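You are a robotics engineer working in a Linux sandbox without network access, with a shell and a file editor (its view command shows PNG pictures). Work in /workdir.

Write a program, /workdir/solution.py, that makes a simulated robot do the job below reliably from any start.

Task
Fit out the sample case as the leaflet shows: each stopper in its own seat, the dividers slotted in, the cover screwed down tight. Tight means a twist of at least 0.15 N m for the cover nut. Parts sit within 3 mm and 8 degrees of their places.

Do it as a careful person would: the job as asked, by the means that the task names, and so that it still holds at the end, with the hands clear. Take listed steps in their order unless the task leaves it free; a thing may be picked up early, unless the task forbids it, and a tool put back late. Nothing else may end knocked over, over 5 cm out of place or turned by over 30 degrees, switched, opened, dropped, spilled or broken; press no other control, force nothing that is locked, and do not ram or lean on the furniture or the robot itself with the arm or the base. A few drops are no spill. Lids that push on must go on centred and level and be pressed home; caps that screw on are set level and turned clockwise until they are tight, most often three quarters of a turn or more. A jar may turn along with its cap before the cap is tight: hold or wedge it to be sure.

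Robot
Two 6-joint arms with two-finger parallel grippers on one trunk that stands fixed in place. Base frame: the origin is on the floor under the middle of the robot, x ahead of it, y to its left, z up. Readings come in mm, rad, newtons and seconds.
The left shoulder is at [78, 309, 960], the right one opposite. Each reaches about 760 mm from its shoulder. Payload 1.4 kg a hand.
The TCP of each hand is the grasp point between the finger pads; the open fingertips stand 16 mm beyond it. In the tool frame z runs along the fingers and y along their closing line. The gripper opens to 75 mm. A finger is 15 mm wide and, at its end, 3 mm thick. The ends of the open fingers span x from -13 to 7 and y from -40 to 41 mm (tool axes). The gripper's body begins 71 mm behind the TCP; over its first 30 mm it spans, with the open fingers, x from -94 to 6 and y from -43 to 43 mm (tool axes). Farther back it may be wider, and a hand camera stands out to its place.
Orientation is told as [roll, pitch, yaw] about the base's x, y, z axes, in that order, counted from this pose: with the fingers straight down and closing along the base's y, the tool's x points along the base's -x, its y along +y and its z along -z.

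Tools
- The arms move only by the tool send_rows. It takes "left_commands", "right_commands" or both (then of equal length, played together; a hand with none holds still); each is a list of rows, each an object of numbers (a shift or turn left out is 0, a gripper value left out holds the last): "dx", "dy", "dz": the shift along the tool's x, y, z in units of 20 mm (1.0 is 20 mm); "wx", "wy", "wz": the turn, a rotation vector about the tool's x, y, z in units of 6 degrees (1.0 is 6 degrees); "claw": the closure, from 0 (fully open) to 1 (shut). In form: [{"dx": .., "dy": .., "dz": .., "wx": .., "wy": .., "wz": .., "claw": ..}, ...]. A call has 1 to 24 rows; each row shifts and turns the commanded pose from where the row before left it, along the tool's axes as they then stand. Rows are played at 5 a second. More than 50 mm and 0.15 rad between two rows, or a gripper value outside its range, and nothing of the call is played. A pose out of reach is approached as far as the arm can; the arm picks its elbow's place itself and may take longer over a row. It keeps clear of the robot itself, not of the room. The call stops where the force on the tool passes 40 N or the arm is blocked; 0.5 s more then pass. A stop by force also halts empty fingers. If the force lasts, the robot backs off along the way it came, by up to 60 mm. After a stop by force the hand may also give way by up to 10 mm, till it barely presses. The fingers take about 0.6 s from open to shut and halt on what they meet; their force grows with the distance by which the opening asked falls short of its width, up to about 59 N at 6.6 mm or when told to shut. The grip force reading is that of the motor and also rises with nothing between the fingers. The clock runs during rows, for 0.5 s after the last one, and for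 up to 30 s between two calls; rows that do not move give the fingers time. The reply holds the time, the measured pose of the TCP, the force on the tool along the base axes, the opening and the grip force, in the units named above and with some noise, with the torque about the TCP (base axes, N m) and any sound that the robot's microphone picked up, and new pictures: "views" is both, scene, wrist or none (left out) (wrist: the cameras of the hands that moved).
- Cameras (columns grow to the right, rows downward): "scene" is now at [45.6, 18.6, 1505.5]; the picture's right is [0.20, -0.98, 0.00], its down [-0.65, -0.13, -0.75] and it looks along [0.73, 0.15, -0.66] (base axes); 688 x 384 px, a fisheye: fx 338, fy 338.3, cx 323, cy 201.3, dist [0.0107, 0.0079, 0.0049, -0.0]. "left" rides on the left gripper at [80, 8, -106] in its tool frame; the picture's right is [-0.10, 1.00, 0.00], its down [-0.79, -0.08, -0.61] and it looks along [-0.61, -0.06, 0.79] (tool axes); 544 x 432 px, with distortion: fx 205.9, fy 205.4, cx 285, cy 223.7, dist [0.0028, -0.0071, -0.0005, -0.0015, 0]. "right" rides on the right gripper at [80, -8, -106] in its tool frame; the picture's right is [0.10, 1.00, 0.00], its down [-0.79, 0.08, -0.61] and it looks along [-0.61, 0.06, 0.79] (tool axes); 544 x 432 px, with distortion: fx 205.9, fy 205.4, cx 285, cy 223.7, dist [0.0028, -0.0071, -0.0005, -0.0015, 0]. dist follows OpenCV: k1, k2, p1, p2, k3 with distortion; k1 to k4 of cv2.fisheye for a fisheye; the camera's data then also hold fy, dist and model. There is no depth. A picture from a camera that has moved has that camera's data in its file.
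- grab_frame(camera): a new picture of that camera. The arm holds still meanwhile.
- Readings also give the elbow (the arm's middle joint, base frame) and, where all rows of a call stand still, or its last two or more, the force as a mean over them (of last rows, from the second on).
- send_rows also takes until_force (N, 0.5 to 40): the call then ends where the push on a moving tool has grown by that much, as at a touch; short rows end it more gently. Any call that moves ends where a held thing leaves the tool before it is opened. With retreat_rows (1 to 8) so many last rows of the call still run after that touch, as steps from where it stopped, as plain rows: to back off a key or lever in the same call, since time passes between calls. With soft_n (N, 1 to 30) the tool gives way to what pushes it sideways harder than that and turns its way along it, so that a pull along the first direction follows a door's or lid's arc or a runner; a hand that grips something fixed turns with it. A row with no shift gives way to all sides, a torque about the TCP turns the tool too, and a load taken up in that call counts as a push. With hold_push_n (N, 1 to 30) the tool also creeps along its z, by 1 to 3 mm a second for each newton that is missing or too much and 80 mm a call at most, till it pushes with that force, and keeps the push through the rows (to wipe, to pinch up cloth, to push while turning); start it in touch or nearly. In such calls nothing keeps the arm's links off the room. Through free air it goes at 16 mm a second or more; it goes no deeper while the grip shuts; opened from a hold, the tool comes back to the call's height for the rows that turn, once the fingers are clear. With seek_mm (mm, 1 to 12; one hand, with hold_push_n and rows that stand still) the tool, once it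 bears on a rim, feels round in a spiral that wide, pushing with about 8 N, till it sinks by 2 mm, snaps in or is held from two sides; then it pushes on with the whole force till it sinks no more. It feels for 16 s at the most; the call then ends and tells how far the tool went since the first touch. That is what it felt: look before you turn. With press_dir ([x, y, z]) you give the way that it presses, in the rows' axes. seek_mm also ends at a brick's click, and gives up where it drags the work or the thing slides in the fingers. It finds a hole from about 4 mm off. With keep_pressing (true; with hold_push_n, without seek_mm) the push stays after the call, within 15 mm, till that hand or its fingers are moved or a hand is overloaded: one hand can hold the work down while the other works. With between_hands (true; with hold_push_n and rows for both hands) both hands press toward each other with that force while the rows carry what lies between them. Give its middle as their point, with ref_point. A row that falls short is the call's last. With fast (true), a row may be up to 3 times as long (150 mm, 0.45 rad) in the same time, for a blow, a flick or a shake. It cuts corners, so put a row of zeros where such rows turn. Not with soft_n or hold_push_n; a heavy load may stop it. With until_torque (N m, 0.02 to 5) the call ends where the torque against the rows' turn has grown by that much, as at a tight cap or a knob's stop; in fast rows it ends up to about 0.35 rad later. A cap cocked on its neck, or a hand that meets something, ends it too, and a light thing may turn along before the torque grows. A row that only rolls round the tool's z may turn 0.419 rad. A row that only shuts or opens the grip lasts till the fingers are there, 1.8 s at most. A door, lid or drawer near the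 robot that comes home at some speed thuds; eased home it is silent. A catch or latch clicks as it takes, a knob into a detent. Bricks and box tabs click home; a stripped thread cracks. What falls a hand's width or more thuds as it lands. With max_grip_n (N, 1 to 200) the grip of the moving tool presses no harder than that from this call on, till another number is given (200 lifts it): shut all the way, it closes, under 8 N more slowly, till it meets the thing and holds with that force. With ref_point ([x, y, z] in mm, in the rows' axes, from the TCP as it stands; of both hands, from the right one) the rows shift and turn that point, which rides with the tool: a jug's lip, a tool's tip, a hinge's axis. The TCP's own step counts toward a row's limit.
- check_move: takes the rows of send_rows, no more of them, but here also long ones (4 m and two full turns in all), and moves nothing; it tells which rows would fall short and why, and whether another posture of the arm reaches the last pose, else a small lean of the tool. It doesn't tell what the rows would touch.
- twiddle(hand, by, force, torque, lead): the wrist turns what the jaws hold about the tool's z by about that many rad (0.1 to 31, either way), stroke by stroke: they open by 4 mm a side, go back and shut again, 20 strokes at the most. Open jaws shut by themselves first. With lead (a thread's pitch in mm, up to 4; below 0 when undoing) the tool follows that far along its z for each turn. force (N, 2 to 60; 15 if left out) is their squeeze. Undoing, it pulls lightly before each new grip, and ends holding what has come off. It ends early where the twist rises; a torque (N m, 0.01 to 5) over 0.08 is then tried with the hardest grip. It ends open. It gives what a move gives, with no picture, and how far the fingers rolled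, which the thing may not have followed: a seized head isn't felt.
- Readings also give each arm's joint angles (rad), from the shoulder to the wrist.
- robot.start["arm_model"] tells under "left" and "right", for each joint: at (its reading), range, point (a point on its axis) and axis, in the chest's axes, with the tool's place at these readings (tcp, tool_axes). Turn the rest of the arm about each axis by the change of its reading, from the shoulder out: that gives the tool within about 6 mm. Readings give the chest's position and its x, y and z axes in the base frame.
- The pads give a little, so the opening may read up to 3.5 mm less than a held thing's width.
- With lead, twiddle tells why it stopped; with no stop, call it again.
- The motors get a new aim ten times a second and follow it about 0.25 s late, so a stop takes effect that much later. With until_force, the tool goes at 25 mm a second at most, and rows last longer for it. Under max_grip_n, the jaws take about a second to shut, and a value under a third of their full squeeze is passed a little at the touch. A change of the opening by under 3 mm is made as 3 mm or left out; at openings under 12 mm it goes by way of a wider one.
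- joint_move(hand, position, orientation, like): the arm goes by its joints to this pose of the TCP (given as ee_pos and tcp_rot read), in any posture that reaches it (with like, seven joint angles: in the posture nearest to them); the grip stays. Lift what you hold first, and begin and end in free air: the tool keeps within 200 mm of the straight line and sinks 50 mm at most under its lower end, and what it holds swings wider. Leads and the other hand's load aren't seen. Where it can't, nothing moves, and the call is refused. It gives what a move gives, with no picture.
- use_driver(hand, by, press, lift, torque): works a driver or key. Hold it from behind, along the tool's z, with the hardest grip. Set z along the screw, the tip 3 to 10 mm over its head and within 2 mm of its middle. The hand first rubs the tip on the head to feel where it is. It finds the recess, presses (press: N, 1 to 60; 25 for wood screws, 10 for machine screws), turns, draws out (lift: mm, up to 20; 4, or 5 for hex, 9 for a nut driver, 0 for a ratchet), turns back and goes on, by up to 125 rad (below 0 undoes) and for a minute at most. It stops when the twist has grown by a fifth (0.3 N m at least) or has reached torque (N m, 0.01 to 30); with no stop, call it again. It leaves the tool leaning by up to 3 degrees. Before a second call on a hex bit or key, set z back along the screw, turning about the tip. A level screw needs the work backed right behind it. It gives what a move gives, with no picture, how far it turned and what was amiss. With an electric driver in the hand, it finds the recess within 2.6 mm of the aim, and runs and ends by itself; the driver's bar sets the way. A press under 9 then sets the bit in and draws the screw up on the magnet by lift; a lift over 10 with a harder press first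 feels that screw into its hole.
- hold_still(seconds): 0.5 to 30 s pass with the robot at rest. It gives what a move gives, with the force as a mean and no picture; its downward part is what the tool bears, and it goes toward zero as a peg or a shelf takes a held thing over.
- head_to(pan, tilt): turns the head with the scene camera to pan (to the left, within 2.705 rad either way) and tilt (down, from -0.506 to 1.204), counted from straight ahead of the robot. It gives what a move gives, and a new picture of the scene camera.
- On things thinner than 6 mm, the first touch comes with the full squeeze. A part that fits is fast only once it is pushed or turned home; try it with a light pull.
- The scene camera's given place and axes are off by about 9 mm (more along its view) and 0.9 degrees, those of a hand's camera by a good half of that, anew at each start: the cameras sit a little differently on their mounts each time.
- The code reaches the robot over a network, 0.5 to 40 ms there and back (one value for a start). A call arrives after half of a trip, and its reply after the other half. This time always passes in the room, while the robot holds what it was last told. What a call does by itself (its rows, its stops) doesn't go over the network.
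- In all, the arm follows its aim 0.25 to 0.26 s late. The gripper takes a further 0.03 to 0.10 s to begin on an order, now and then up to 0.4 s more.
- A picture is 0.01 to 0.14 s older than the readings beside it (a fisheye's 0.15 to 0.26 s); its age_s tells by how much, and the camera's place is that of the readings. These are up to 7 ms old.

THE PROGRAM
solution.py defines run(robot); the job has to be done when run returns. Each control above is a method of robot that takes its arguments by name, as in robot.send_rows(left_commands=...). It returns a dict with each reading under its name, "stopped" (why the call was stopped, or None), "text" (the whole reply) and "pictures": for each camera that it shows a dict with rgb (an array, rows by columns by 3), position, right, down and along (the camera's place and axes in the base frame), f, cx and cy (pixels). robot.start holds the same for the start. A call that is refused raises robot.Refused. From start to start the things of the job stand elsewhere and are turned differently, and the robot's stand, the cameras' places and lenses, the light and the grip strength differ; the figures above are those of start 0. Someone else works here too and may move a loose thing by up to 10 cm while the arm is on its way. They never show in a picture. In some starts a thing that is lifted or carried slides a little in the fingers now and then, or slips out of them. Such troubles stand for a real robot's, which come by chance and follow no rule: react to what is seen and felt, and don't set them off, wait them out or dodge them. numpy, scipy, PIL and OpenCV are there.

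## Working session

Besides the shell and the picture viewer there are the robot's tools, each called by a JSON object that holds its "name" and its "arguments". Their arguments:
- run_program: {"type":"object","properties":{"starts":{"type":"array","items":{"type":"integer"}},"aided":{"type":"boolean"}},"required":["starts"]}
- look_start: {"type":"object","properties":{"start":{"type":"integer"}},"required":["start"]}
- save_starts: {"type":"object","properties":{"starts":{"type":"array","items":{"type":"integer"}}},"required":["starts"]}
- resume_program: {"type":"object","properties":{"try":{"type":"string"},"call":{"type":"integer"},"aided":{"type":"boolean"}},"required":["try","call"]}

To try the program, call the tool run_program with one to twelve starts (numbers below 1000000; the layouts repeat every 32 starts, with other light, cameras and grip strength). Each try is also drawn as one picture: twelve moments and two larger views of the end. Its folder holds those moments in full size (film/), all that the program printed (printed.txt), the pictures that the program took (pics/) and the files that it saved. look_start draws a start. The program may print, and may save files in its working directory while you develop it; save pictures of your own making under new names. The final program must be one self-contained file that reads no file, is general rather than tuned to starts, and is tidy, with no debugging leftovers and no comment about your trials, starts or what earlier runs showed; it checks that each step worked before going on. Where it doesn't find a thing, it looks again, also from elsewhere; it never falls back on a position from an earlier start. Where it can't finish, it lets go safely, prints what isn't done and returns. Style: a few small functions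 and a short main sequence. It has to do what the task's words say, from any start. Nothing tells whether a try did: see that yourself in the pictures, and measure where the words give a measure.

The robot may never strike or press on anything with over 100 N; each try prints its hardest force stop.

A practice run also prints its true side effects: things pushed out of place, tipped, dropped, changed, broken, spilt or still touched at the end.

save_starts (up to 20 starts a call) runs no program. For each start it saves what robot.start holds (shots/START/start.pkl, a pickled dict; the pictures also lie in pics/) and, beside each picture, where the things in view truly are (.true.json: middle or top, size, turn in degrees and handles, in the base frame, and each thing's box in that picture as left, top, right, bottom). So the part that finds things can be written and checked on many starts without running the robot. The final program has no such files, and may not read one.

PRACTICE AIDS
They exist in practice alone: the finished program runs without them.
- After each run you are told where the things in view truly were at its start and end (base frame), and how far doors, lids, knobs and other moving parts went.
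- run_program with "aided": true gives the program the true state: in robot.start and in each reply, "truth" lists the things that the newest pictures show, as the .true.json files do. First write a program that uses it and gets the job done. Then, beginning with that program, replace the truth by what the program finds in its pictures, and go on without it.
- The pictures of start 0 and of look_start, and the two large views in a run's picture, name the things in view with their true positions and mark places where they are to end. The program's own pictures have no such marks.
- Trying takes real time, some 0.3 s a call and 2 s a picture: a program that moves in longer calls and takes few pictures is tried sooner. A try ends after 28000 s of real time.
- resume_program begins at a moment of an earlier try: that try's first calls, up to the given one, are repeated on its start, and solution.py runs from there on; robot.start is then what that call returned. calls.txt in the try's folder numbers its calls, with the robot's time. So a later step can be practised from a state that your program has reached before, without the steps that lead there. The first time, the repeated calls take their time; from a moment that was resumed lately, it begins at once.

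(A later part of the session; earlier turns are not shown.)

```bash
cd /workdir && cat src/60_steps.py
```

```text
# ---------------------------------------------------------------- taking, carrying and setting down

TIPS = np.array([[0, -12, 12.0], [0, 12, 12]])


def upright(thing):
    return flat(*thing.place, thing.yaw)


def square_to_pads(arm, plate):
    """The pads turn a divider until its faces, or else its edges, lie flat on them."""
    pivot, normal = frame(arm.pose[:3, 3]), plate.pose[:3, 0 if arm.opening < 20 else 2]
    about = np.cross(normal, arm.pose[:3, 1] * np.sign(arm.pose[:3, 1] @ normal))
    plate.at(pivot @ frame(R=turn(about / np.sinc(np.arcsin(norm(about)) / np.pi))) @ inv(pivot) @ plate.pose)


def pull_lightly(arm, thing):
    """Makes sure that a gripped part comes away by itself."""
    start, opening = arm.pose, arm.opening
    arm.glide(arm.above(start, 24), step=5)
    log(" pulled", arm.height(start, TIPS), arm.opening - opening)  # DEV
    if arm.height(start, TIPS) < 12 or arm.opening < opening - 4:
        arm.glide(start, step=5)
        let_go(arm, thing, None, opening - arm.opening)
        raise Trouble(f"the {thing.name} doesn't come away cleanly")


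def take(bench, arm, thing, hand, force, spare=14, width=None):
    """Grips a thing, with the hand in that pose relative to where the thing is thought to be."""
    stand, width = lambda: thing.pose if thing.play is None else upright(thing), width or thing.width
    goal = lambda grip=inv(stand()) @ hand: stand() @ grip
    within = 1.0 if thing in bench.small_things else 2.2
    if not bench.holder(thing):
        bench.other(arm).rest()
    arm.jaws(width + spare)
    for _ in range(4):
        arm.travel(arm.above(goal(), 35), max(CLEAR, goal()[2, 3] + 45))
        if bench.observe(arm, thing, 3) < 10:
            break
    arm.glide(arm.above(goal(), 25), arm.above(goal(), 8))
    for _ in range(3):
        if bench.observe(arm, thing) > 8 * within:
            raise Trouble(f"the {thing.name} is being moved")
        if arm.landing(goal(), TIPS, [1])[1] < 1.5 * within and abs(arm.height(goal(), TIPS)) < 0.6 + within:
            break
        arm.poise(goal(), TIPS, within, tilt=2)
    if arm.height(goal(), TIPS) > 4 + within:
        raise Trouble(f"the fingers don't get down to the {thing.name}")
    if thing in bench.dividers and not thing.base:
        arm.lower(goal(), TIPS, 4)
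    arm.jaws(0, force)
    log(" shut", (inv(goal()) @ arm.pose)[:3, 3]) if norm((goal() - arm.pose)[:3, 3]) > 3 else None  # DEV
    arm.relax()
    log(" gripped", arm.opening, (inv(goal()) @ arm.pose)[:3, 3])  # DEV
    if not (2 if thing in bench.dividers else width - 4.5) < arm.opening < width + 2:
        raise Trouble(f"the fingers didn't get the {thing.name}")
    if thing in bench.dividers:
        square_to_pads(arm, thing)
    thing.at(moved(thing.pose, -put(inv(arm.pose) @ thing.pose, thing.middle)[1] * arm.pose[:3, 1]))
    if thing not in bench.dividers:
        bench.align(arm.view(), arm, {thing: thing.doubt(1)}, sway=STEADY)
    if thing.on(arm.hand).astray and thing in bench.small_things:
        pull_lightly(arm, thing)
    thing.astray = False


def let_go(arm, thing, base, spare=12):
    arm.relax()
    arm.jaws(arm.opening + spare)
    thing.on(base)


def bare_table(bench, view, area):
    like, expected, _ = likeness(view, bench.things, area)
    return (like[..., 0] > 0.45) & (expected == 0)


def bare_places(bench, arm, aside=0):
    """Bare places where the arm reaches straight down, at least that far to its side of the table. The best comes first."""
    area = grid((450, -(310 + aside / 2) * arm.sign), (120, 310 - aside / 2), 4, TABLE)
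    bare = np.pad(np.uint8(bare_table(bench, bench.scene(), area)), 1)
    room = 4 * cv2.distanceTransform(bare, cv2.DIST_L2, 5)[1:-1, 1:-1]
    beyond = 0.3 * np.maximum(norm(area - arm.base, axis=2) - 510, 0) + np.maximum(area[..., 1] + 105 - LEFTMOST, 0)
    worth, places = np.minimum(room, 60) - beyond - 0.01 * np.abs(area[..., 1]), []
    log(" bare", room.ravel()[worth.argmax()], area.reshape(-1, 3)[worth.argmax()])  # DEV
    while not places or len(places) < 3 and worth.max() > 40:
        places.append(frame(area.reshape(-1, 3)[worth.argmax()]))
        worth[norm(area - places[-1][:3, 3], axis=2) < 70] = 0
    return places


def spare_places(bench, arm, thing):
    """Where a thing can wait. A nut that has strayed to the other arm is passed back by way of the cover."""
    if thing in bench.dividers:
        beyond = 131 if bench.case.place[0] < 550 else -131
        return [bench.case.pose @ flat(beyond, (thing.half - 151.5) * arm.sign, 0, 90 - 90 * arm.sign)]
    if thing in bench.nuts and bench.cover.base and arm is not nut_arm(bench, thing) and askew(thing, thing.pose) < 20:
        return [bench.case.pose @ flat(-15, 75 * arm.sign, WALL + SHEET)]
    if thing in bench.stoppers and arm is bench.right:
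        vacant = [t.home for t in bench.stoppers if t is thing or t.round and thing.round and t.base is bench.case]
        return [bench.tray.pose @ moved(min(vacant, key=lambda T: T[1, 3]), (-25 * thing.round, 0, 0)), *bare_places(bench, arm)]
    return [thing.home] if thing is bench.cover else bare_places(bench, arm)


def askew(thing, pose):
    """By how many degrees a thing in that pose is tipped out of its proper stance."""
    return np.degrees(abs(np.arcsin(np.clip(pose[2, :3] @ thing.axis, -1, 1)) - np.arcsin(thing.axis[2])))


def unrest(thing, pose):
    """What speaks against letting go of a thing in that pose: it should come to rest properly, or else on its side."""
    return np.interp(askew(thing, pose), (0, 45, 90, 135, 180), (0, 20, 12, 42, 36))


def rest_pose(bench, arm, thing, places):
    """The best pose, at one of the places, in which the hand can set down what it holds."""
    def worth(rank, T):
        total = bench.ease(arm, T @ inv(thing.local), arm.opening + 12, thing) - unrest(thing, T) - 3 * min(rank, 1)
        if 45 < askew(thing, T) < 135 and total > -50:      # it has to be taken once more, with the fingers leaning far back
            along = T[:3, :3] @ thing.axis
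            again = tips_at(put(T, thing.middle) - 6 * UP, heading(along), -38)
            return total + along[0] + np.interp(bench.ease(arm, again, thing.width + 10, thing), (0, 6, 12), (-12, -3, 0))
        return total - 20 * (not thing.round) * abs(T[:3, 0] @ places[rank][:3, 1])

    ways = [thing.resting((tool(UP, side, lean) @ thing.local)[:3, :3]) for side in range(0, 360, 10) for lean in range(-40, 47, 3)]
    return max(((rank, moved(T, place[:3, 3])) for rank, place in enumerate(places) for T in ways), key=lambda way: worth(*way))[1]


def toppling_pose(arm, plate, place):
    """The pose in which a divider is let go to lie flat; if it is held by its faces, it is to fall toward the robot."""
    lean, by_faces = np.degrees(np.arcsin(plate.local[2, 1] * -np.sign(plate.local[0, 1]))), arm.opening < 20
    R = turn((0, -0.25 * by_faces, 0)) @ (place @ tool(UP, 90, np.clip(lean, 0, 44)) @ plate.local)[:3, :3]
    return moved(plate.resting(R), place[:3, 3] + (16 * by_faces, 0, 0))


def lowest_way(bench, arm, thing, goal):
    """The least height at which the hand and what it holds pass well over everything."""
    points = np.vstack([hand_points(round(arm.opening)), put(thing.local, thing.corners)])
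    for clear in np.arange(TABLE + 38, CLEAR, 8):
        ends = arm.raised(arm.pose, clear), arm.raised(goal, clear)
        swept = np.vstack([put(between(*ends, share), points) for share in np.linspace(0, 1, 40)])
        if min(t.gap(swept) for t in bench.things[1:] if t is not thing) > 15:
            return clear
    return CLEAR


def set_down(bench, arm, thing, places):
    pose = rest_pose(bench, arm, thing, places) if thing in bench.small_things else \
        toppling_pose(arm, thing, places[0]) if thing in bench.dividers else places[0]
    goal, ground = pose @ inv(thing.local), put(pose, thing.corners)[:, 2].min()
    log(" down", goal[:3, 2], askew(thing, goal @ thing.local), lowest_way(bench, arm, thing, arm.lifted(goal, 12)) - TABLE)  # DEV
    arm.travel(arm.lifted(goal, 12), lowest_way(bench, arm, thing, arm.lifted(goal, 12)), step=20)
    arm.lower(goal, TIPS, 2)
    let_go(arm, thing, None, max(12, 36 - arm.opening))
    thing.at(moved(thing.pose, (ground - put(thing.pose, thing.corners)[:, 2].min()) * UP))
    if askew(thing, thing.pose) < 25:
        thing.at(flat(*thing.place[:2], ground, thing.yaw))
    arm.glide(arm.above(arm.pose, 25), step=5)


def carry(bench, arm, thing, *poses, **options):
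    """Moves a held thing through poses in the case."""
    arm.glide(*(bench.case.pose @ T @ inv(thing.local) for T in poses), **options)


def bring(bench, arm, thing, pose, clear=CLEAR):
    """Brings a held thing to a pose over the case, and looks at the case from there."""
    for _ in range(3):
        arm.travel(bench.case.pose @ pose @ inv(thing.local), clear)
        if bench.observe(arm, bench.case, 3) < 15:
            return


def heights(thing, marks):
    """How high above the case's floor the marks on a thing are."""
    return put(thing.pose, marks)[:, 2] - TABLE - FLOOR


def aim(bench, arm, thing, goal, marks, within, helper=None):
    """Poises a held thing over a pose in the case, so that lowering lands its marks there."""
    for first in (True, False, False, False):
        before, seen = thing.local, 0
        if thing is not bench.cover:
            seen = bench.observe_held(arm, thing, view := arm.view())
            bench.observe(arm, bench.case, 1, view)
        if helper and (first or not seen):
            seen += bench.observe_across(helper, thing)
        if not seen or norm((thing.local - before)[:3, 3]) > (25 if helper else 7):
            thing.astray = thing in bench.dividers
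            raise Trouble(f"the {thing.name} has slid in the fingers")
        hand, points = bench.case.pose @ goal @ inv(thing.local), put(thing.local, marks)
        if arm.landing(hand, points, [1])[1] < within and 2 < arm.height(hand, points) < 9:
            break
        arm.poise(hand, points, 0.7 * within, 6)
    return hand, points


def enter(bench, arm, thing, seat, marks, depth, within, rest=0.0, helper=None):
    """Lowers a held thing straight into its seat, down to the height where it is to be let go."""
    for shift in 2 * within * np.array([(0, 0), (0, 1), (0, -1), (1, 0), (-1, 0), (1, 1), (-1, -1), (1, -1), (-1, 1)]):
        carry(bench, arm, thing, moved(seat, (*shift, depth + 10)))
        height = arm.lower(*aim(bench, arm, thing, moved(seat, (*shift, depth)), marks, within, helper), 6)
        log(" entered", height)  # DEV
        if height < -1:
            carry(bench, arm, thing, moved(seat, (rest - 2) * UP), step=5)
            log(" seated", (inv(bench.case.pose @ seat) @ thing.pose)[:3, 3])  # DEV
            if thing.place[2] - TABLE - seat[2, 3] < rest + max(2, depth / 3):
                return
    raise Trouble(f"the {thing.name} doesn't go into its place")


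def press_on(bench, arm, thing, hand, force, above=18):
    """Presses with shut fingers on a part in the case. Tells how high they stay above that hand pose."""
    goal = lambda grip=inv(bench.case.pose) @ hand: bench.case.pose @ grip
    bench.other(arm).rest()
    arm.travel(arm.above(goal(), above), TABLE + 62 + above)
    arm.jaws(0, 5)
    bench.observe(arm, bench.case)
    if thing in bench.stoppers and thing.match < 0.25:
        thing.on(None)
        raise Trouble(f"the {thing.name} isn't in its place")
    arm.poise(goal(), TIPS, 1.2, 8, tilt=3)
    arm.lower(goal(), TIPS, 2)
    arm.press(force, goal()[:3, 3])
    height = arm.height(goal(), TIPS)
    log(" pressed", height, thing.match)  # DEV
    arm.relax()
    arm.glide(arm.above(goal(), 25), step=5)
    return height


def tipped(toe, height, ahead, tip, aside=0.0):
    """A shift up and toward the toe, with a tip about the toe that raises the heel, and a swing of the heel (mm)."""
    way, length = toe / norm(toe), 2 * norm(toe)
    return frame(toe + height * UP + ahead * way, turn((tip * np.cross(UP, way) + aside * UP) / length)) @ frame(-toe)


# ---------------------------------------------------------------- stoppers and nuts that lie awkwardly

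def odd_grips(thing):
    """Hand poses for a small thing however it lies, across it or by its ends, each with the width that it meets."""
    along, lowest = thing.pose[:3, :3] @ thing.axis, put(thing.pose, thing.corners)[:, 2].min()
    ways = [(thing.bodies[-1].middle, side, thing.width) for side in range(0, 360, 20 if abs(along[2]) > 0.98 else 180)]
    ways += [(thing.middle, side, np.ptp(thing.corners @ thing.axis)) for side in (90, -90) if abs(along[2]) < 0.3]
    for (point, side, width), lean, deep in product(ways, range(-38, 43, 5), (6, 3.5)):
        point, slant = np.maximum(put(thing.pose, point), (-np.inf, -np.inf, lowest + 7.5)), np.radians(abs(lean))
        yield tool(point, heading(along) + side, lean) @ frame((0, 0, (deep - 5.5 * np.sin(slant)) / np.cos(slant) - 16)), width, deep


def odd_grip(bench, thing, urge):
    """The arm, hand pose and width by which a small thing can best be set straight, or None.
    The greater the urge, the more an awkward grip that does so is preferred to an easy one that only moves it."""
    def worth(arm, hand, width, deep):
        ends = (tool(UP, 0, lean) @ inv(hand) @ thing.pose for lean in range(-22, 45, 6))
        merit = 1.2 * deep + (width == thing.width) + 2 * (thing in bench.nuts and arm is nut_arm(bench, thing))
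        merit -= 6 * sum(hand[:3, 2] @ failed[:3, 2] > 0.9 for failed in thing.failed_grips)
        return bench.ease(arm, hand, width + 10, thing) + merit - urge * min(unrest(thing, T) for T in ends)

    options = [(arm, *grip) for grip in odd_grips(thing) if bench.gap(grip[0], grip[1] + 10, thing) > -0.5
               for arm in bench.arms if arm.room(grip[0]) > 0.06]
    return options and max(options, key=lambda option: worth(*option))[:3]


def rake_free(bench, thing):
    """Drags a part out of a tight spot, or nearer, with the fingertips on its top."""
    arm, points, long = bench.nearest(thing.place), put(thing.pose, thing.corners), thing in bench.dividers
    top = np.r_[thing.centre[:2], points[:, 2].max()]
    if long:
        face(arm, thing)
        top = put(thing.pose, (0, 22 - thing.half, 18.5 + 16 * thing.pose[2, 2])) + 2 * UP
    space = lambda shift: sum(min(t.gap(points + k * shift + BOX * UP) for t in bench.things[1:] if t is not thing) for k in (0.3, 0.6, 1))
    shift = max(((25 + 35 * long) * T[:3, 0] for T in turns(range(0, 360, 15))),
                key=lambda shift: min(space(shift), 30) - 0.2 * max(norm(top + shift - arm.base), 520))
    hands = [arm.over(top, lean, roll, 16) for lean in (0, 20, 40) for roll in range(-90, 91, 30)]
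    hand = bench.roomiest(arm, [T for T in hands if arm.room(moved(T, shift)) > 0] or hands, 8, thing)
    log("rake", arm.side, top, shift)  # DEV
    bench.other(arm).rest()
    arm.jaws(8)
    arm.travel(arm.lifted(hand, 15))
< truncated lines 282-712 >
...""
    for _ in range(8):
        ways = [(bench.ease(arm, hand, width + 11, plate) + merit, arm, hand, width) for hand, width, merit in loose_grips(plate)
                for arm in bench.arms if arm.room(hand) > 0.1 and bench.gap(hand, width + 11, plate) > 0]
        if ways:
            _, arm, hand, width = max(ways, key=lambda way: way[0])
            log("loose", arm.side, (inv(plate.pose) @ hand)[:3, 2:].T.ravel(), width)  # DEV
            take(bench, arm, plate, hand, 40, 11, width)
            plate.astray = True
            arm.glide(arm.above(arm.pose, 45), step=5)
            if bench.observe_held(arm, plate) and 33 < arm.opening < 39:
                hand_over(bench, arm, plate)
            arm, plate.local = bench.holder(plate), plate.local @ flat(0, 0, 0, 180 * (inv(plate.local)[1, 3] > 0))
            _, along, up = put(inv(plate.local), (0, 0, 16))
            plate.astray = not (arm.opening < 6 and plate.pose[2, 2] > 0.95 and abs(along + plate.hold) < 12 and 18 < up < 33)
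            if not plate.astray:
                return arm.jaws(0)
            set_down(bench, arm, plate, spare_places(bench, arm, plate))
        else:
            rake_free(bench, plate)
        bench.look_again(plate)
    raise Trouble(f"the {plate.name} can't be picked up")


def slot_in(bench, arm, plate, seat, helper):
    """Sets the divider's toe into its slot, pushes it to the slot's back and sweeps the heel into the other slot.
    Tells how far it stays above the floor."""
    toe, heel = ends = np.array([[0, plate.half, 0], [0, -plate.half, 0]])
    depth = WALL - FLOOR
    sunk = lambda: depth - heights(plate, ends)
    ahead = lambda: put(inv(bench.case.pose @ seat), plate.place)[1]
    state = lambda tag: log(" " + tag, *(put(inv(bench.case.pose @ seat) @ plate.pose, ends) - ends - depth * UP).round(1))  # DEV

    def sweep(goal, pivot, done, push=0.0):
        log(" B" if push else " A")  # DEV
        for aside in (0, 4, -4, 7, -7, 0):
            if done():
                return True
            carry(bench, arm, plate, goal @ tipped(pivot, 0, 0, 0, aside), step=2.5, push=push)
            state("s")  # DEV
        return done()

    def seen_sunk():
        bench.observe(arm, bench.case)
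        bench.observe_across(helper, plate)
        state("SEEN"); log(" ", bench.case.place[:2].round(1))  # DEV
        return sunk().min()

    for short, aside in [(2, 0), (2, 0), (4, 2), (4, -2), (6, 0), (3, 3.5), (3, -3.5), (1, 0)]:
        log("try", arm.reply["t"])  # DEV
        pose = lambda sunk, ahead, tip: seat @ tipped(toe, depth - sunk, ahead, tip) @ tipped(heel, 0, 0, 0, aside * (tip > 0))
        carry(bench, arm, plate, pose(-9, -short, 10))
        arm.lower(*aim(bench, arm, plate, pose(0.5, -short, 10), ends, 1.0, helper=helper), 4.5)
        state("low")  # DEV
        if sweep(pose(6, -2.5 - short, 10), heel, lambda: sunk()[0] > 3) and sweep(pose(5, 3, 10), heel, lambda: ahead() > -0.7) \
                and sweep(pose(8, 3, 6), toe, lambda: sunk()[1] > 3.5, 1.2) and seen_sunk() > 2.5:
            carry(bench, arm, plate, pose(14, 0, 0), pose(depth + 3, 0, 0), step=4)
            if (reached := seen_sunk()) > 12:       # fingers that grip deep meet the rim early
                return depth - reached
        if has_crept(bench):
            break
    raise Trouble(f"the {plate.name} doesn't go into its slots")


def press_home(bench, arm, plate):
    if abs(press_on(bench, arm, plate, plate.pose @ tips_at((0, -12, 37), 90, 25), 3, 36) + 1) > 3.5:
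        raise Trouble(f"the {plate.name} isn't level with the case's rim")


def put_divider(bench, plate):
    if plate.base is bench.case:
        return press_home(bench, bench.right if plate.local[1, 1] > -0.5 else bench.left, plate)
    if has_crept(bench) and plate.base:
        redraw_case(bench)
    if plate.base in bench.racks:
        unrack(bench, plate)
    elif not bench.holder(plate):
        recover(bench, plate)
    arm = bench.holder(plate)
    helper = bench.other(arm)
    seat = flat(0, 0, FLOOR, 90 - 90 * arm.sign) if plate is bench.long_divider \
        else flat(0, SLOTS[::-1][bench.short_dividers.index(plate)], FLOOR, -90)
    away = -np.sign(put(inv(bench.case.pose @ seat), helper.base)[0])
    helper.rest()
    bring(bench, arm, plate, moved(seat, 60 * UP))
    helper.jaws(75)
    helper.travel(bench.case.pose @ seat @ tool(((0.85 * plate.half - 240) * away, plate.half / 2 - 40, 92), 90 - 78 * away, 28))
    proud = slot_in(bench, arm, plate, seat, helper)
    let_go(arm, plate, bench.case, 8)
    plate.local = seat
    arm.glide(arm.above(arm.pose, 25), step=5)
    if proud > 2.5:
        press_home(bench, arm, plate)


# ---------------------------------------------------------------- the cover and its nuts

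def put_cover(bench, cover):
    """The cover hides the case from the hand that holds it, so the other hand watches both."""
    arm, helper, case = bench.left, bench.right, bench.case
    face(arm, cover)
    grips = [tips_at((0, 0, 7), 90, lean) for lean in range(10, 44, 3)]
    grip = max(grips, key=lambda G: min(0.4, *(arm.room(moved(T @ G, 40 * UP)) for T in (cover.pose, case.pose @ cover.seat))))
    log("cover", grip[:3, 2], arm.reply["t"])  # DEV
    take(bench, arm, cover, cover.pose @ grip, 45, 24)
    arm.travel(moved(case.pose @ cover.seat @ inv(cover.local), 36 * UP))
    bench.observe_held(arm, cover)
    helper.jaws(75)
    helper.travel(case.pose @ tool((0, -198, 135), 26, 12))
    enter(bench, arm, cover, cover.seat, [(x, y, 0) for x, y in STUDS], STUD_TOP - WALL, 1.3, helper=helper)
    helper.rest()
    arm.glide(bench.working_place @ inv(case.pose) @ arm.pose, step=4, push=2)
    case.at(upright(cover) @ inv(cover.seat) @ frame((TABLE + WALL - cover.place[2]) * UP))
    let_go(arm, cover, case)
    cover.bodies, cover.local = make_cover("haze").bodies, cover.seat
    arm.travel(arm.over(case.place + [-60, 60, 110], 15))
    view = arm.view()
    bench.align(view, arm, {case: case.doubt(3)}, [case, *bench.studs], good=FAIR)
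    bench.align(view, arm, {cover: spread((1, 1, 3), 0.5)}, sway=STEADY, good=FAIR)
    log(" cover on", cover.match, cover.local[:3, 3], case.place, case.yaw)  # DEV
    if norm((cover.local - cover.seat)[:3, 3]) > 6:
        raise Trouble("the cover doesn't lie on the case")
    cover.local = cover.seat
    case.bodies.append(block((-72, 72), (-152, 152), (FLOOR, WALL - 1), "haze", trust=0))       # closed, it counts as solid


def azimuth(arm, nut):
    """How far the upright hand is turned, counted from the line between the shoulder and the nut."""
    return (heading(-arm.pose[:3, 0]) - heading(nut.place - arm.base) + 180) % 360 - 180


def set_nut_on(bench, arm, nut, stud):
    """Feels the stud's top with the nut held off centre, and then lowers the nut well past that height."""
    take_small(bench, nut, partial(nut_grip, most=8), 15, 17)
    yaw = heading(stud.place - arm.base) - heading(-arm.pose[:3, 0]) + nut.yaw - bench.case.yaw
    top = flat(*stud.local[:2, 3], STUD_TOP, yaw)
    back, aside = (top @ inv(nut.local))[:3, :2].T
    inland = arm.over(put(bench.case.pose, (105, -225 * arm.sign, 50)))     # from here a nut that falls stays on the table
    arm.travel(inland, lowest_way(bench, arm, nut, inland), step=20)
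    bring(bench, arm, nut, moved(top, 14 * UP + 4.5 * aside), TABLE + 95)
    felt = arm.lower(*aim(bench, arm, nut, moved(top, 4.5 * aside), [(0, 0, 0)], 0.7), 6)
    log(" W felt", felt)  # DEV
    seat = moved(top, (felt - 3.6) * UP - 0.8 * back)       # lowering draws the hand back a little
    enter(bench, arm, nut, seat, [(0, 0, 0)], 4, 0.7)
    if not bench.observe_held(arm, nut) or askew(nut, nut.pose) > 12 or nut.place[2] > TABLE + STUD_TOP + felt - 0.8:
        log(" cocked", nut.match, askew(nut, nut.pose), put(inv(stud.pose), nut.place))  # DEV
        raise Trouble("the nut has given way in the fingers")
    log(" W level", (put(inv(stud.pose), nut.place) - (STUD_TOP - WALL + felt) * UP).round(1))  # DEV
    nut.on(stud, flat(0, 0, THREAD))


def twist_nut(arm, nut, degrees, step, torque):
    """Turns the gripped nut clockwise. Tells whether it went all the way without that much torque."""
    grip, start = inv(nut.pose) @ arm.pose, azimuth(arm, nut)
    path = [arm.solve(nut.pose @ T @ grip) for T in turns(np.linspace(0, -degrees, int(degrees / step) + 2)[1:])]
    try:
        arm.follow(np.array(path), push=2, until_torque=torque)
        return True
    except Trouble as why:
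        if "torque" not in str(why):
            raise
        return False
    finally:
        nut.local[2, 3] = max(nut.local[2, 3] - PITCH * (start - azimuth(arm, nut)) / 360, SHEET)
        log(" t%.0f:%.2f" % (start - azimuth(arm, nut), arm.reply[arm.side + "_moment"][2]))  # DEV


def grip_nut(bench, arm, nut, side, force):
    """Opens, swings back over the nut, and grips it anew."""
    hand = lambda side, height: tips_at(nut.place + height * UP, heading(nut.place - arm.base) + side, 0)
    arm.relax()
    arm.jaws(48)
    if norm(arm.pose[:3, 3] - nut.place) > 50:
        arm.travel(hand(0, 25))
    sides = np.linspace(azimuth(arm, nut), side, int(abs(side - azimuth(arm, nut)) / 7.9) + 2)
    arm.follow(np.array([arm.solve(hand(s, 12)) for s in sides] + [arm.solve(hand(side, height)) for height in (8, 4)]))
    if bench.align(arm.view(), arm, {bench.case: on_table(2, 0)}, [nut], STEADY):
        arm.poise(hand(side, 3.5), TIPS, 2.2, tilt=2)
        arm.jaws(0, force)
        arm.relax()
    if abs(arm.opening - nut.width + 1) > 3:
        if nut.local[2, 3] > THREAD - PITCH:        # the thread may not have caught it
            nut.on(None)
        raise Trouble("the nut isn't level on its stud")


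def tighten(bench, arm, nut, friction):
    """Turns a snug nut on by small steps. Tells whether the twist has risen well above what is asked for."""
    grip_nut(bench, arm, nut, 50, 200)
    for degrees in (13, 3, 3, 3, 3, 3, 4, 4, 4, 4):
        if not twist_nut(arm, nut, degrees, 2, 0.3) or arm.reply[arm.side + "_moment"][2] - friction > TIGHT + 0.09:
            return True
    return arm.reply[arm.side + "_moment"][2] - friction > TIGHT + 0.03


def screw_nut(bench, nut):
    """Runs a nut down its stud with a light grip, stroke by stroke, and tightens it with a hard one."""
    arm, stud = nut_arm(bench, nut), bench.studs[bench.nuts.index(nut)]
    *aside, height = put(inv(stud.pose), nut.centre) - nut.middle
    if nut.astray and norm(aside) < 3 and height > SHEET + 1.5 and abs(nut.pose[2, 2]) > 0.98:       # the thread holds it up
        nut.on(stud, flat(0, 0, min(height, THREAD))).astray = False
    bench.other(arm).rest()
    log("nut", arm.side, arm.reply["t"])  # DEV
    if nut.base is stud:
        grip_nut(bench, arm, nut, 102, 15)
    else:
        set_nut_on(bench, arm, nut, stud)
    frictions = []
    for _ in range(16):
        if twist_nut(arm, nut, azimuth(arm, nut) + 102, 7.9, 0.06):
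            frictions.append(arm.reply[arm.side + "_moment"][2])
        elif tighten(bench, arm, nut, np.median([0.06, *frictions])):
            if nut.local[2, 3] > THREAD - 3 * PITCH:
                raise Trouble("the nut jams high on its stud")
            let_go(arm, nut, stud, 22)
            nut.local[2, 3] = SHEET
            return arm.glide(arm.above(arm.pose, 30))
        grip_nut(bench, arm, nut, 102, 15)
    if len(frictions) == 16:        # it spins freely, so it has slid past the thread
        nut.on(None)
    raise Trouble("the nut doesn't get tight")


# ---------------------------------------------------------------- the job

def free_hands(bench, for_good=False):
    """Notes what has fallen out of the fingers, and sets down what they hold. A well held divider is kept."""
    for arm in sorted(bench.arms, key=lambda arm: bool(bench.held(arm))):
        arm.read(bench.robot.hold_still(seconds=0.5))
        thing = bench.held(arm)
        if thing and arm.opening < thing.width / 2:
            print(f"The {thing.name} has fallen out of the fingers.")
            thing.on(None).at(flat(*thing.place[:2], TABLE, thing.yaw))
        if not bench.held(arm):
            arm.jaws(arm.opening + 12)
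        elif thing not in bench.dividers or thing.astray or for_good:
            places = spare_places(bench, arm, thing)
            bench.other(arm).rest()
            arm.rest(laden=True)
            bench.observe_held(arm, thing)
            set_down(bench, arm, thing, places)


def insist(bench, step, *things):
    """Does a step; after trouble it finds the things anew and starts the step again. Tells whether it got done."""
    for attempt in range(8):
        try:
            if attempt:
                free_hands(bench)
                if attempt == 4 and step is put_divider and not bench.holder(*things):
                    things[0].on(None)
                if step is not Bench.survey:
                    bench.look_again(bench.case, *{t.base for t in things} & {bench.tray, *bench.racks}, *things)
            step(bench, *things)
            return True
        except (Trouble, bench.robot.Refused, ValueError, IndexError, cv2.error) as why:
            print(f"Trouble: {why}.")
            log("TROUBLE", why, max(arm.reply["t"] for arm in bench.arms)); trouble(bench)  # DEV
    return False


def leave_safely(bench):
    with suppress(Trouble, bench.robot.Refused):
        free_hands(bench, for_good=True)
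        for arm in bench.arms:
            arm.rest()


def plan(bench):
    """The steps, each with its name and what it handles."""
    return [("the things found", Bench.survey),
            *(("a nut set aside", park_nut, nut) for nut in bench.nuts),
            ("the case drawn near", draw_case),
            *((f"the {stopper.name} seated", put_stopper, stopper) for stopper in bench.stoppers),
            *((f"the {stopper.name} checked", check_stopper, stopper) for stopper in bench.stoppers),
            ("the long divider slotted in", put_divider, bench.long_divider),
            ("the long rack turned back", turn_back, bench.long_rack),
            *(("a short divider slotted in", put_divider, plate) for plate in bench.short_dividers[::-1]),
            ("the short rack turned back", turn_back, bench.short_rack),
            *((f"the {stopper.name} checked again", check_stopper, stopper) for stopper in bench.stoppers),
            ("the cover laid on", put_cover, bench.cover),
            *(("a nut screwed tight", screw_nut, nut) for nut in bench.nuts),
            ("the case pushed back", return_case)]


def run(robot):
    bench = Bench(robot)
    undone = plan(bench)
    for name, step, *things in plan(bench):
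        if insist(bench, step, *things):
            undone.remove((name, step, *things))
        elif step not in (turn_back, screw_nut):
            break
    leave_safely(bench)
    print("Not done: " + "; ".join(name for name, *_ in undone) if undone else "The case is fitted out and its cover is screwed down.")
```

```bash
cd /workdir && sed -n 280,500p src/60_steps.py
```

```text
    arm.jaws(8)
    arm.travel(arm.lifted(hand, 15))
    arm.poise(hand, TIPS, 2, 10, tilt=3)
    arm.lower(hand, TIPS, 4)
    arm.glide(moved(arm.pose, shift), step=4, push=1)
    thing.at(moved(thing.pose, shift))


def take_small(bench, thing, plan, force, spare):
    """Takes a stopper or a nut as planned. While there is no plan, it is set down afresh, or dragged to where that can be done."""
    for urge in (1, 1.5, 2, 3, 3, 3):
        if askew(thing, thing.pose) < 20 and (way := plan(bench, thing)):
            return take(bench, way[0], thing, way[1], force, spare)
        if way := odd_grip(bench, thing, urge):
            log("straighten", way[0].side, way[1][:3, 2], way[2], askew(thing, thing.pose))  # DEV
            places = spare_places(bench, way[0], thing)
            thing.failed_grips.append(way[1])
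            take(bench, way[0], thing, way[1], force, 10, way[2])
            thing.failed_grips.clear()
            set_down(bench, way[0], thing, places)
        else:
            rake_free(bench, thing)
        bench.look_again(thing)
    raise Trouble(f"the {thing.name} can't be set straight")


# ---------------------------------------------------------------- bringing the case within reach, and back

def nut_arm(bench, nut):
    return bench.arms[bench.nuts.index(nut) // 2]


def nut_grip(bench, nut, most=44):
    """The nut's arm and a hand pose for it that leans no more than it has to, or None."""
    arm = nut_arm(bench, nut)
    toward = heading(nut.place - arm.base) - nut.yaw
    hands = [nut.pose @ tips_at(3 * UP, toward + side, lean) for side in (0, 20, -20, 40, -40, 60, -60, 80, -80) for lean in range(0, most + 1, 4)]
    hand = max(hands, key=lambda T: bench.ease(arm, T, 42, nut) - 20 * T[2, 2])
    return (arm, hand) if arm.room(hand) > 0.05 and bench.gap(hand, 42, nut) > 0.5 else None


def park_nut(bench, nut):
    """Sets a nut aside, at the side of the arm that is to screw it on."""
    places = bare_places(bench, nut_arm(bench, nut), 220)
    take_small(bench, nut, nut_grip, 15, 17)
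    set_down(bench, nut_arm(bench, nut), nut, places[:1])


def shove_case(bench, goal, way, hooks, opening):
    """Slides the case ahead (way 1) or back (way -1) with both fingers, set on it in one of these hand poses."""
    case = bench.case
    behind = lambda hook, height: moved(hook, (-14 * way, 0, height))
    room = lambda hook, arm: min(0.25, *(arm.room(T @ behind(hook, 60)) for T in (case.pose, goal)))
    short = lambda: way * (goal[0, 3] - case.place[0])
    hook, arm = max(product(hooks, bench.free_arms()), key=lambda option: room(*option))
    bench.rest(bench.other(arm))
    arm.jaws(opening)
    for _ in range(3):
        arm.travel(case.pose @ behind(hook, 50))
        if bench.observe(arm, case, 3) < 10:
            break
    arm.glide(case.pose @ behind(hook, 0))
    target = goal
    for _ in range(3):
        if short() < 6:
            break
        arm.glide(target @ hook, step=8, push=max(way, 0))
        pushed = arm.pose @ inv(hook)
        case.at(flat(*pushed[:2, 3], TABLE, heading(pushed[:3, 0])))
        bench.observe(arm, case, 5)
        log("case", case.place, case.yaw, arm.side, hook[:3, 2], pushed[:3, 3])  # DEV
        target = moved(target, (way * short(), 0, 0))
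    arm.glide(case.pose @ behind(hook, 0), arm.above(case.pose @ behind(hook, 0), 60))
    if short() > 15:
        raise Trouble("the case doesn't slide")


def draw_case(bench):
    """Draws the case by its front wall to where both hands reach its studs straight down, between the tray and the cover."""
    area = grid((400, 0), (120, 160), 4, TABLE)
    edge = area[(bare_table(bench, bench.scene(), area).mean(1) > 0.5).argmax(), 0, 0]
    right, left = (put(t.pose, t.corners)[:, 1] for t in (bench.tray, bench.cover))
    log("edge", edge, right.max(), left.min())  # DEV
    bench.working_place = flat(np.clip(edge + 50, 432, 446), np.clip((right.max() + left.min()) / 2, -8, 8), TABLE)
    hooks = [tips_at((26 * np.tan(np.radians(lean)) - 64.5, 0, 20), 0, lean) for lean in range(30, 46, 3)]
    shove_case(bench, bench.working_place, -1, hooks, 75)


def has_crept(bench):
    return bench.case.place[0] > bench.working_place[0, 3] + 22


def redraw_case(bench):
    """Draws the filled case straight back to its working place, with the fingers above the middle cork."""
    hooks = [tips_at((10 * np.tan(np.radians(lean)) - 64.5, 0, 36), 0, lean) for lean in range(0, 31, 5)]
    shove_case(bench, flat(bench.working_place[0, 3], put(bench.case.pose, (-68, 0, 0))[1], TABLE), -1, hooks, 30)


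def return_case(bench):
    """Pushes the closed case back: first by its handle, until there is room for the hand in front of it."""
    case = bench.case
    if case.place[0] < 450:
        shove_case(bench, case.pose @ flat(472 - case.place[0], 0, 0), 1, [tips_at((-16, 0, WALL + 8), 0, 36)], 26)
    shove_case(bench, moved(case.home, (-22, 0, 0)), 1, [tips_at((-90, 0, 20), 0, lean) for lean in range(30, 46, 3)], 75)


# ---------------------------------------------------------------- the stoppers

def stopper_grip(bench, stopper):
    """An arm and a hand pose that leave room both where the stopper is and at its seat, or None."""
    sides = range(-80, 81, 20) if stopper.round else [0, 180]
    here, options = stopper.pose @ flat(0, 0, 0, -stopper.yaw * stopper.round), []
    for arm, lean in product(bench.arms, range(4, 37, 4)):
        grips = [tips_at((0, 0, stopper.hold), side, lean) for side in sides]
        pick, place = (np.array([bench.ease(arm, T @ G, stopper.width + spare, stopper) for G in grips]) - 0.01 * np.abs(sides)
                       for T, spare in ((here, 14), (bench.case.pose @ moved(stopper.seat, 3 * UP), 8)))
        options.append((pick.max() + place.max() - 0.12 * lean, arm, here @ grips[pick.argmax()]))
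    worth, arm, hand = max(options, key=lambda option: option[0])
    log(stopper.name, arm.side, worth, hand[:3, 2], arm.reply["t"])  # DEV
    return (arm, hand) if worth > -20 and bench.gap(hand, stopper.width + 14, stopper) > 0.5 else None


def edge_into_ring(bench, arm, stopper, seat):
    """Sets the stopper's edge into the ring, draws it against the ring's wall and lays it level."""
    radius = stopper.corners[:, 0].max()
    toes, tip = [put(flat(0, 0, 0, yaw), (radius, 0, 0)) for yaw in range(0, 360, 30)], 0.32 * radius
    hand = lambda toe: bench.case.pose @ seat @ tipped(toe, 0, 0, tip) @ inv(stopper.local)
    toe = max(toes, key=lambda toe: bench.ease(arm, hand(toe), stopper.width, stopper) + 0.05 * (hand(toe) @ arm.eye)[2, 3])
    for _ in range(4):
        carry(bench, arm, stopper, seat @ tipped(toe, RING + 10, -2.5, tip))
        arm.lower(*aim(bench, arm, stopper, seat @ tipped(toe, RING, -2.5, tip), [toe], 1.0), 4)
        carry(bench, arm, stopper, seat @ tipped(toe, 0, 3, tip), step=1.5, push=1)
        log(" drawn", (inv(bench.case.pose @ seat) @ stopper.pose)[:3, 3], heights(stopper, [toe]))  # DEV
        for aside in (0, 3, -3):
            carry(bench, arm, stopper, seat @ frame(np.cross(UP, toe) * aside / radius) @ tipped(toe, -2, 2, 0), step=5, push=1)
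            log(" level", (inv(bench.case.pose @ seat) @ stopper.pose)[:3, 3])  # DEV
            if heights(stopper, [(0, 0, 0)])[0] < 1.5:
                return arm.press(3, stopper.place)
    raise Trouble(f"the {stopper.name} doesn't go into its ring")


def seat_stopper(bench, stopper):
    take_small(bench, stopper, stopper_grip, 10, 14)
    arm = bench.holder(stopper)
    seats = [stopper.seat @ T for T in turns(range(0, 360, 10 if stopper.round else 180))]
    hand = lambda seat: bench.case.pose @ seat @ inv(stopper.local)
    seat = max(seats, key=lambda T: bench.ease(arm, hand(T), stopper.width + 8, stopper) - 0.01 * abs(heading(-hand(T)[:3, 0])))
    bring(bench, arm, stopper, moved(seat, 45 * UP))
    if stopper.round:
        edge_into_ring(bench, arm, stopper, seat)
    else:
        enter(bench, arm, stopper, seat, [(x, 0, 0) for x in (-20, 20)], BOX, 0.8, max(BOX - stopper.hold, 0))
    let_go(arm, stopper, bench.case, 8)
    arm.glide(arm.above(arm.pose, 25), step=5)
    return arm


def off_seat(bench, stopper):
    return put(inv(bench.case.pose @ stopper.seat), stopper.centre) - stopper.middle


def in_seat(bench, stopper, within):
    log(" off seat", off_seat(bench, stopper), askew(stopper, stopper.pose))  # DEV
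    return norm(off_seat(bench, stopper)) < within and askew(stopper, stopper.pose) < 5.5


def inspect(bench, arm, stopper):
    """Looks at a stopper in its seat from two sides, so that a slant shows."""
    bench.other(arm).rest()
    arm.jaws(40)
    views = []
    for roll in sorted((-70, 70), key=lambda roll: roll * arm.q[5]):
        arm.travel(arm.over(stopper.on(bench.case, stopper.seat).place + 85 * UP, 5, roll), TABLE + 85)
        views.append(arm.view())
    bench.observe(arm, bench.case, view=views[1])
    bench.align(views[0], None, {}, bench.group(bench.case), spread(2, 0.4), widths=[1], good=FAIR)
    for _ in range(2):
        if not bench.align(Views(views), None, {stopper: spread(1, 6 - 6 * stopper.spin)}, sway=STEADY, widths=[1]):
            raise Trouble(f"the {stopper.name} isn't in its seat")
    log(" inspected", stopper.match, stopper.seen, askew(stopper, stopper.pose))  # DEV


def put_stopper(bench, stopper, within=2.1):
    """Seats a stopper, unless it sits already, and looks whether it does. One that jams in its ring is pressed home."""
    arm = bench.right if in_seat(bench, stopper, within) else seat_stopper(bench, stopper)
    if stopper.astray:      # it has just been seen in its seat from three sides
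        stopper.on(bench.case).astray = False
    else:
        inspect(bench, arm, stopper)
    for force in (14, 20, 23):
        if stopper.round and (askew(stopper, stopper.pose) > 3.5 or off_seat(bench, stopper)[2] > 1.3):
            arm, top = bench.nearest(stopper.place), np.r_[stopper.centre[:2], TABLE + FLOOR + stopper.corners[:, 2].max()]
            press_on(bench, arm, stopper, arm.over(top, ahead=16), force)
            inspect(bench, arm, stopper)
    if not in_seat(bench, stopper, within):
        raise Trouble(f"the {stopper.name} doesn't sit right")


def check_stopper(bench, stopper):
    put_stopper(bench, stopper, 2.9)


# ---------------------------------------------------------------- the dividers
# A divider can only be gripped squarely if its plane passes near the shoulder, so its rack is turned for that.
# Its heel is the end at the hand, its toe the other one.

def face(arm, plate):
    """Makes the plate's nearer end its heel. Tells which way along its x leads away from the arm."""
    plate.local = plate.local @ flat(0, 0, 0, 180 * (put(inv(plate.pose), arm.base)[1] > 0))
    return -np.sign(put(inv(plate.pose), arm.base)[0])


def heel_grip(plate, lean, slant=0):
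    return tips_at((0, -plate.hold, 23), 90 + slant, lean)


def square_grip(bench, arm, plate, rack_pose=None):
    """A grip near the heel of a divider in its rack, or None. Its clips let it tilt a little toward the arm.
    For a pose that the rack is yet to be given, some reach is kept in hand."""
    pose = upright(plate) if rack_pose is None else rack_pose @ inv(plate.base.pose) @ upright(plate)
    away = -np.sign(put(inv(pose), arm.base)[0])
```

```bash
cd /workdir && sed -n 500,715p src/60_steps.py
```

```text
    away = -np.sign(put(inv(pose), arm.base)[0])
    for lean, tilt in product(range(30, 53 if rack_pose is None else 47, 2), (0, 0.06)):
        grip = frame(R=turn((0, -away * tilt * (lean > 40), 0))) @ heel_grip(plate, lean)
        if arm.room(pose @ grip) > min(0.3, 1.45 - lean / 40) and bench.gap(pose @ grip, 18, plate.base) > 3:
            return grip
    return None


def note_home(rack):
    rack.home = rack.pose if rack.home is None else rack.home


def astride(bench, arm, plate, grip, opening, within):
    """Lowers the open fingers to both sides of a divider. Tells whether it stood as planned, so that this was done."""
    bench.other(arm).rest()
    arm.jaws(opening)
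    arm.travel(arm.lifted(upright(plate) @ grip, 28))
    if bench.observe(arm, plate) > within:
        return False
    note_home(plate.base)
    arm.poise(upright(plate) @ grip, TIPS, 2, 22, tilt=3)
    arm.lower(upright(plate) @ grip, TIPS)
    return True


def swing(plate, yaw):
    """A turn of the long divider and its rack about the point that stays when its heel is moved."""
    pivot = upright(plate) @ flat(0, 40, 0)
    return pivot @ flat(0, 0, 0, yaw) @ inv(pivot)


def plan_hook(bench, arm, plate):
    """How to draw the long divider within reach with one pad behind its top edge: cost, grip, opening and shift."""
    away, pose = face(arm, plate), upright(plate)
    needed = next((yaw for yaw in range(50) if square_grip(bench, arm, plate, swing(plate, -away * yaw) @ plate.base.pose) is not None), 50)
    shift = put(swing(plate, -away * min(needed + 3, 20)) @ pose, (0, -130, 0)) - put(pose, (0, -130, 0))
    wedge = lambda slant, lean, _: np.degrees(np.arctan(np.tan(np.radians(lean)) * np.sin(np.radians(slant))))
    others = [t for t in bench.things if t is not plate]
    ways = sorted(product(range(15, 80, 5), range(36, 61, 3), range(15, 76, 15)), key=lambda way: max(wedge(*way), 30) + 0.1 * way[2])
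    for depth, (slant, lean, roll), opening in product((12, 10, 8), ways, (30, 42)):
        grip = tool((5 * away, -130, 37), 90 - away * slant, lean, away * roll) \
            @ frame((-5.5, away * opening / 2, depth / np.cos(np.radians(lean)) - 16))
        if arm.room(pose @ grip) > 0.06:
            points = put(pose @ grip, hand_points(opening))
            if min(t.gap(np.vstack([points, points + shift])) for t in others) > 7 \
                    and plate.gap(points) > 0 and plate.gap(points + 6 * away * pose[:3, 0]) > 1:
                return wedge(slant, lean, roll) + 2 * needed - 10 * depth, grip, opening, shift - 5 * away * pose[:3, 0]
    return np.inf, None, 0, None


def draw_long_rack(bench, arm):
    """Draws one end of the long divider toward the robot, until a hand can take it."""
    plate, rack = bench.long_divider, bench.long_rack
    bench.other(arm).rest()
    for _ in range(6):
        away = face(arm, plate)
        arm.jaws(75)
        arm.travel(arm.over(put(plate.pose, (-60 * away, -60, 85)), 25))
        bench.observe(arm, plate, 6)
        log(" rack", plate.base.place, plate.base.yaw, plate.local[:3, 3], np.degrees(angle(plate.local)))  # DEV
        if square_grip(bench, arm, plate, rack.pose) is not None:
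            return
        _, grip, opening, shift = plan_hook(bench, arm, plate)
        if grip is None:
            break
        log("hook", arm.side, grip[:3, 2], opening, shift)  # DEV
        if astride(bench, arm, plate, grip, opening, 20):
            arm.glide(moved(arm.pose, shift), step=3, push=0.5)
            rack.at(swing(plate, -away * np.degrees((norm(shift) - 5) / 170)) @ rack.pose)
            arm.glide(arm.lifted(arm.pose, 35), step=6)
    raise Trouble("the long divider stays out of reach")


def turn_back(bench, rack):
    """Pushes on a clip of an empty rack until the rack is turned about as it was."""
    arm = min(bench.arms, key=lambda arm: norm(put(rack.pose, rack.clips) - arm.base, axis=1).min())
    bench.other(arm).rest()
    tips = lambda clip, way, mm: arm.over(put(rack.pose, clip + mm * way + 11 * UP), 30, 70, ahead=16)
    for _ in range(5):
        off = heading((inv(rack.pose) @ rack.home)[:3, 0])
        log(" off home", off, rack.place - rack.home[:3, 3])  # DEV
        lever = lambda clip, way: np.sign(off) * np.cross(clip, way)[2]
        if abs(off) < 20:
            return
        pushes = [push for push in product(rack.clips, np.vstack([np.eye(3)[:2], -np.eye(3)[:2]])) if lever(*push) > 40]
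        clip, way = min(pushes, key=lambda push: norm(put(rack.pose, push[0]) - arm.base) + push[0] @ push[1])
        behind = (rack.corners[:, :2] ** 2).sum(1).max() / lever(clip, way)
        goal = lambda yaw: tips(clip, way, np.radians(yaw) * (behind + lever(clip, way)) - 13)
        yaw = next((yaw for yaw in np.arange(min(abs(off) - 11, 15), 3, -1) if arm.room(goal(yaw)) > 0.03), 0)
        if not yaw:
            break
        arm.jaws(10)
        arm.travel(arm.lifted(tips(clip, way, -28), 25))
        bench.observe(arm, rack, 3)
        arm.poise(tips(clip, way, -28), TIPS, 3, 15, tilt=4)
        arm.lower(tips(clip, way, -28), TIPS)
        back, pivot = arm.lifted(tips(clip, way, -24), 45), frame(np.sign(off) * behind * np.cross(UP, way))
        arm.glide(goal(yaw), step=4)
        rack.at(rack.pose @ pivot @ flat(0, 0, 0, np.sign(off) * yaw) @ inv(pivot))
        arm.glide(back)
        bench.observe(arm, rack, 6)
    if abs(off) > 28:
        raise Trouble(f"the {rack.name} stays turned")


def slide_rack(arm, rack, goal):
    """Slides the short rack toward a pose, as far as the arm reaches, by the divider in the fingers."""
    hold = inv(rack.pose) @ arm.pose
    way = [rack.pose] + list(takewhile(lambda T: arm.room(T @ hold) > 0.05, (between(rack.pose, goal, k / 20) for k in range(1, 21))))
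    arm.glide(*(T @ hold for T in way[::-4][::-1]), step=5)
    arm.relax()
    rack.at(way[-1])
    log(" slid", len(way), goal[:3, 3], heading(goal[:3, 0]))  # DEV


def turn_rack(bench, arm, plates):
    """Brings the short rack toward a handy pose, by its nearest divider. The jaws first turn it square to them."""
    plate, rack, away = plates[0], bench.short_rack, face(arm, plates[0])
    forks = ((heel_grip(plate, 46, -away * slant), slant) for slant in range(0, 60, 2))
    grip, slant = next((G, slant) for G, slant in forks if arm.room(upright(plate) @ G) > 0.12 or slant == 58)
    log("fork", slant, rack.place, rack.yaw)  # DEV
    skew = np.radians(slant)
    if not astride(bench, arm, plate, moved(grip, (6 * away * np.sin(skew), 0, 2)), 20 * np.tan(skew) + 18 / np.cos(skew), 6):
        return
    pivot, goal = frame(put(plate.pose, (0, -plate.hold, 0))), handy_place(bench, arm, rack, plates)
    arm.jaws(0, 30)
    if arm.opening < 2:
        raise Trouble(f"the fingers didn't get the {plate.name}")
    rack.at(pivot @ flat(0, 0, 0, -away * slant) @ inv(pivot) @ rack.pose)
    with suppress(Trouble):
        bench.observe(arm, plate, 5)
    log(" turned", rack.place, rack.yaw, arm.opening, plate.local[:3, 3])  # DEV
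    slide_rack(arm, rack, goal)
    arm.jaws(20)
    arm.glide(arm.lifted(arm.pose, 45))
    view = arm.view()
    bench.observe(arm, plate, 4, view)
    bench.align(view, arm, {plate: 4 * plate.play}, sway=STEADY, widths=[1], good=plate.match)
    log(" dragged", rack.place, rack.yaw, plate.local[:3, 3])  # DEV


def handy_place(bench, arm, rack, plates):
    """The pose nearest to the rack's home, clear of the other things, in which its dividers are within reach."""
    away, others = face(arm, plates[0]), [t for t in bench.things[1:] if not t.rides(rack)]
    outline = grid((0, 0), (72, 72), 8, 4).reshape(-1, 3)
    moves = [m for m in product(range(0, 84, 3), range(-30, 1, 10), range(-30, 31, 10)) if np.hypot(*m[1:]) < 33]
    for yaw, x, y in sorted(moves, key=lambda m: max(m[0], 12) + 0.12 * len(plates) * np.hypot(*m[1:])):
        pose = moved(rack.home @ flat(0, 0, 0, -away * yaw), (x, y, 0))
        if all(square_grip(bench, arm, p, moved(pose, (3 * len(plates) - 3, 0, 0))) is not None for p in plates[::-1]) \
                and min(t.gap(put(pose, outline)) for t in others) > 2:
            return pose
    raise Trouble("there is no room to turn the short rack")


def unrack(bench, plate):
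    """Takes a divider out of its rack. Of the short ones the farthest comes first, and the last one slides the rack back."""
    rack, arm, plates = plate.base, bench.right, bench.group(plate.base)[1:]
    if rack is bench.long_rack:
        arm = min(bench.arms, key=lambda arm: plan_hook(bench, arm, plate)[0])
        draw_long_rack(bench, arm)
    for each in plates:
        face(arm, each)
    for _ in range(5):
        if rack is bench.short_rack and square_grip(bench, arm, plate) is None:
            turn_rack(bench, arm, plates)
    note_home(rack)
    grip, homeward = square_grip(bench, arm, plate), rack is bench.short_rack and len(plates) == 1
    if grip is None:
        raise Trouble(f"the {plate.name} is out of reach")
    log(plate.name, arm.side, grip[:3, 2], arm.room(upright(plate) @ grip), arm.reply["t"])  # DEV
    goal = handy_place(bench, arm, rack, plates) if homeward else None
    take(bench, arm, plate, upright(plate) @ grip, 200)
    if homeward:
        slide_rack(arm, rack, goal)
    lifted, way = arm.lifted(arm.pose, 22), -plate.pose[:3, 1] if plates[1:] else -np.eye(3)[0]
    free = takewhile(lambda T: bench.gap(T, 4, rack) > 8 and arm.room(T) > 0.05, (moved(lifted, mm * (way + UP / 9)) for mm in range(10, 141, 10)))
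    arm.glide(lifted, step=4)
    arm.glide([lifted, *free][-1])


def loose_grips(plate):
    """Hand poses from above, across a divider however it lies, each with the width that it meets and its merit."""
    best, depths = (plate.hold, (5, 13)) if abs(plate.pose[2, 2]) > 0.84 else (46, (5, 13, 37))
    for end, back in product((1, -1), (16, 46, plate.hold)):
        section, along = put(plate.pose, [(0, -end * back, z) for z in np.linspace(0, 37, 38)]), heading(end * plate.pose[:3, 1])
        low, high = section[:, 2].min(), section[:, 2].max()
        for z, slant, lean in product({max(high - depth, low - 0.5) for depth in depths}, range(-36, 37, 12), range(16, 53, 4)):
            part, skew = section[section[:, 2] > z], np.radians(abs(slant))
            width = (norm((part[0] - part[-1])[:2]) + 4) / np.cos(skew) + 15 * np.tan(skew)
            merit = (low - z) / 4 - abs(back - best) / 6 - abs(slant) / 4 - abs(lean - 34) / 8
            yield tips_at(np.r_[part.mean(0)[:2], z], along + slant, lean), width, merit


def hand_over(bench, giver, plate):
    """Holds a divider, gripped by its edges, upright for the other hand to take by its faces, if there is room for both."""
    taker, grip = bench.other(giver), heel_grip(plate, 40)
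    plate.local = plate.local @ flat(0, 0, 0, 180 * (inv(plate.local)[1, 3] < 0))
    places = [bench.case.pose @ flat(x, 0, 160, 90 - 90 * taker.sign + yaw) for x in (100, 120, 140) for yaw in (0, 10, -10, 20, -20)]
    room = lambda place, flip: min(giver.room(place @ flip @ inv(plate.local)), taker.room(place @ grip) - 0.2)
    place, flip = max(product(places, (np.eye(4), frame(2 * plate.middle, DOWN))), key=lambda way: room(*way))
    apart = giver.hand.gap(put(plate.pose @ flip @ grip, hand_points(26)))
    log(" meeting", room(place, flip), apart, flip[2, 2], inv(plate.local)[:3, 3])  # DEV
    if room(place, flip) > 0.05 and apart > 15:
        giver.travel(place @ flip @ inv(plate.local), CLEAR + 50, step=25)
        bench.observe_held(giver, plate)
        take(bench, taker, plate, plate.pose @ flip @ grip, 200, 22)
        giver.jaws(62)
        giver.follow(np.clip(giver.line([giver.pose @ frame((0, 0, -60))], 8), LOW, HIGH))
        giver.rest()


def recover(bench, plate):
    """Gets a fallen divider back into a proper grip: it is laid flat, taken by its edges and handed over."""
    for _ in range(8):
        ways = [(bench.ease(arm, hand, width + 11, plate) + merit, arm, hand, width) for hand, width, merit in loose_grips(plate)
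                for arm in bench.arms if arm.room(hand) > 0.1 and bench.gap(hand, width + 11, plate) > 0]
```

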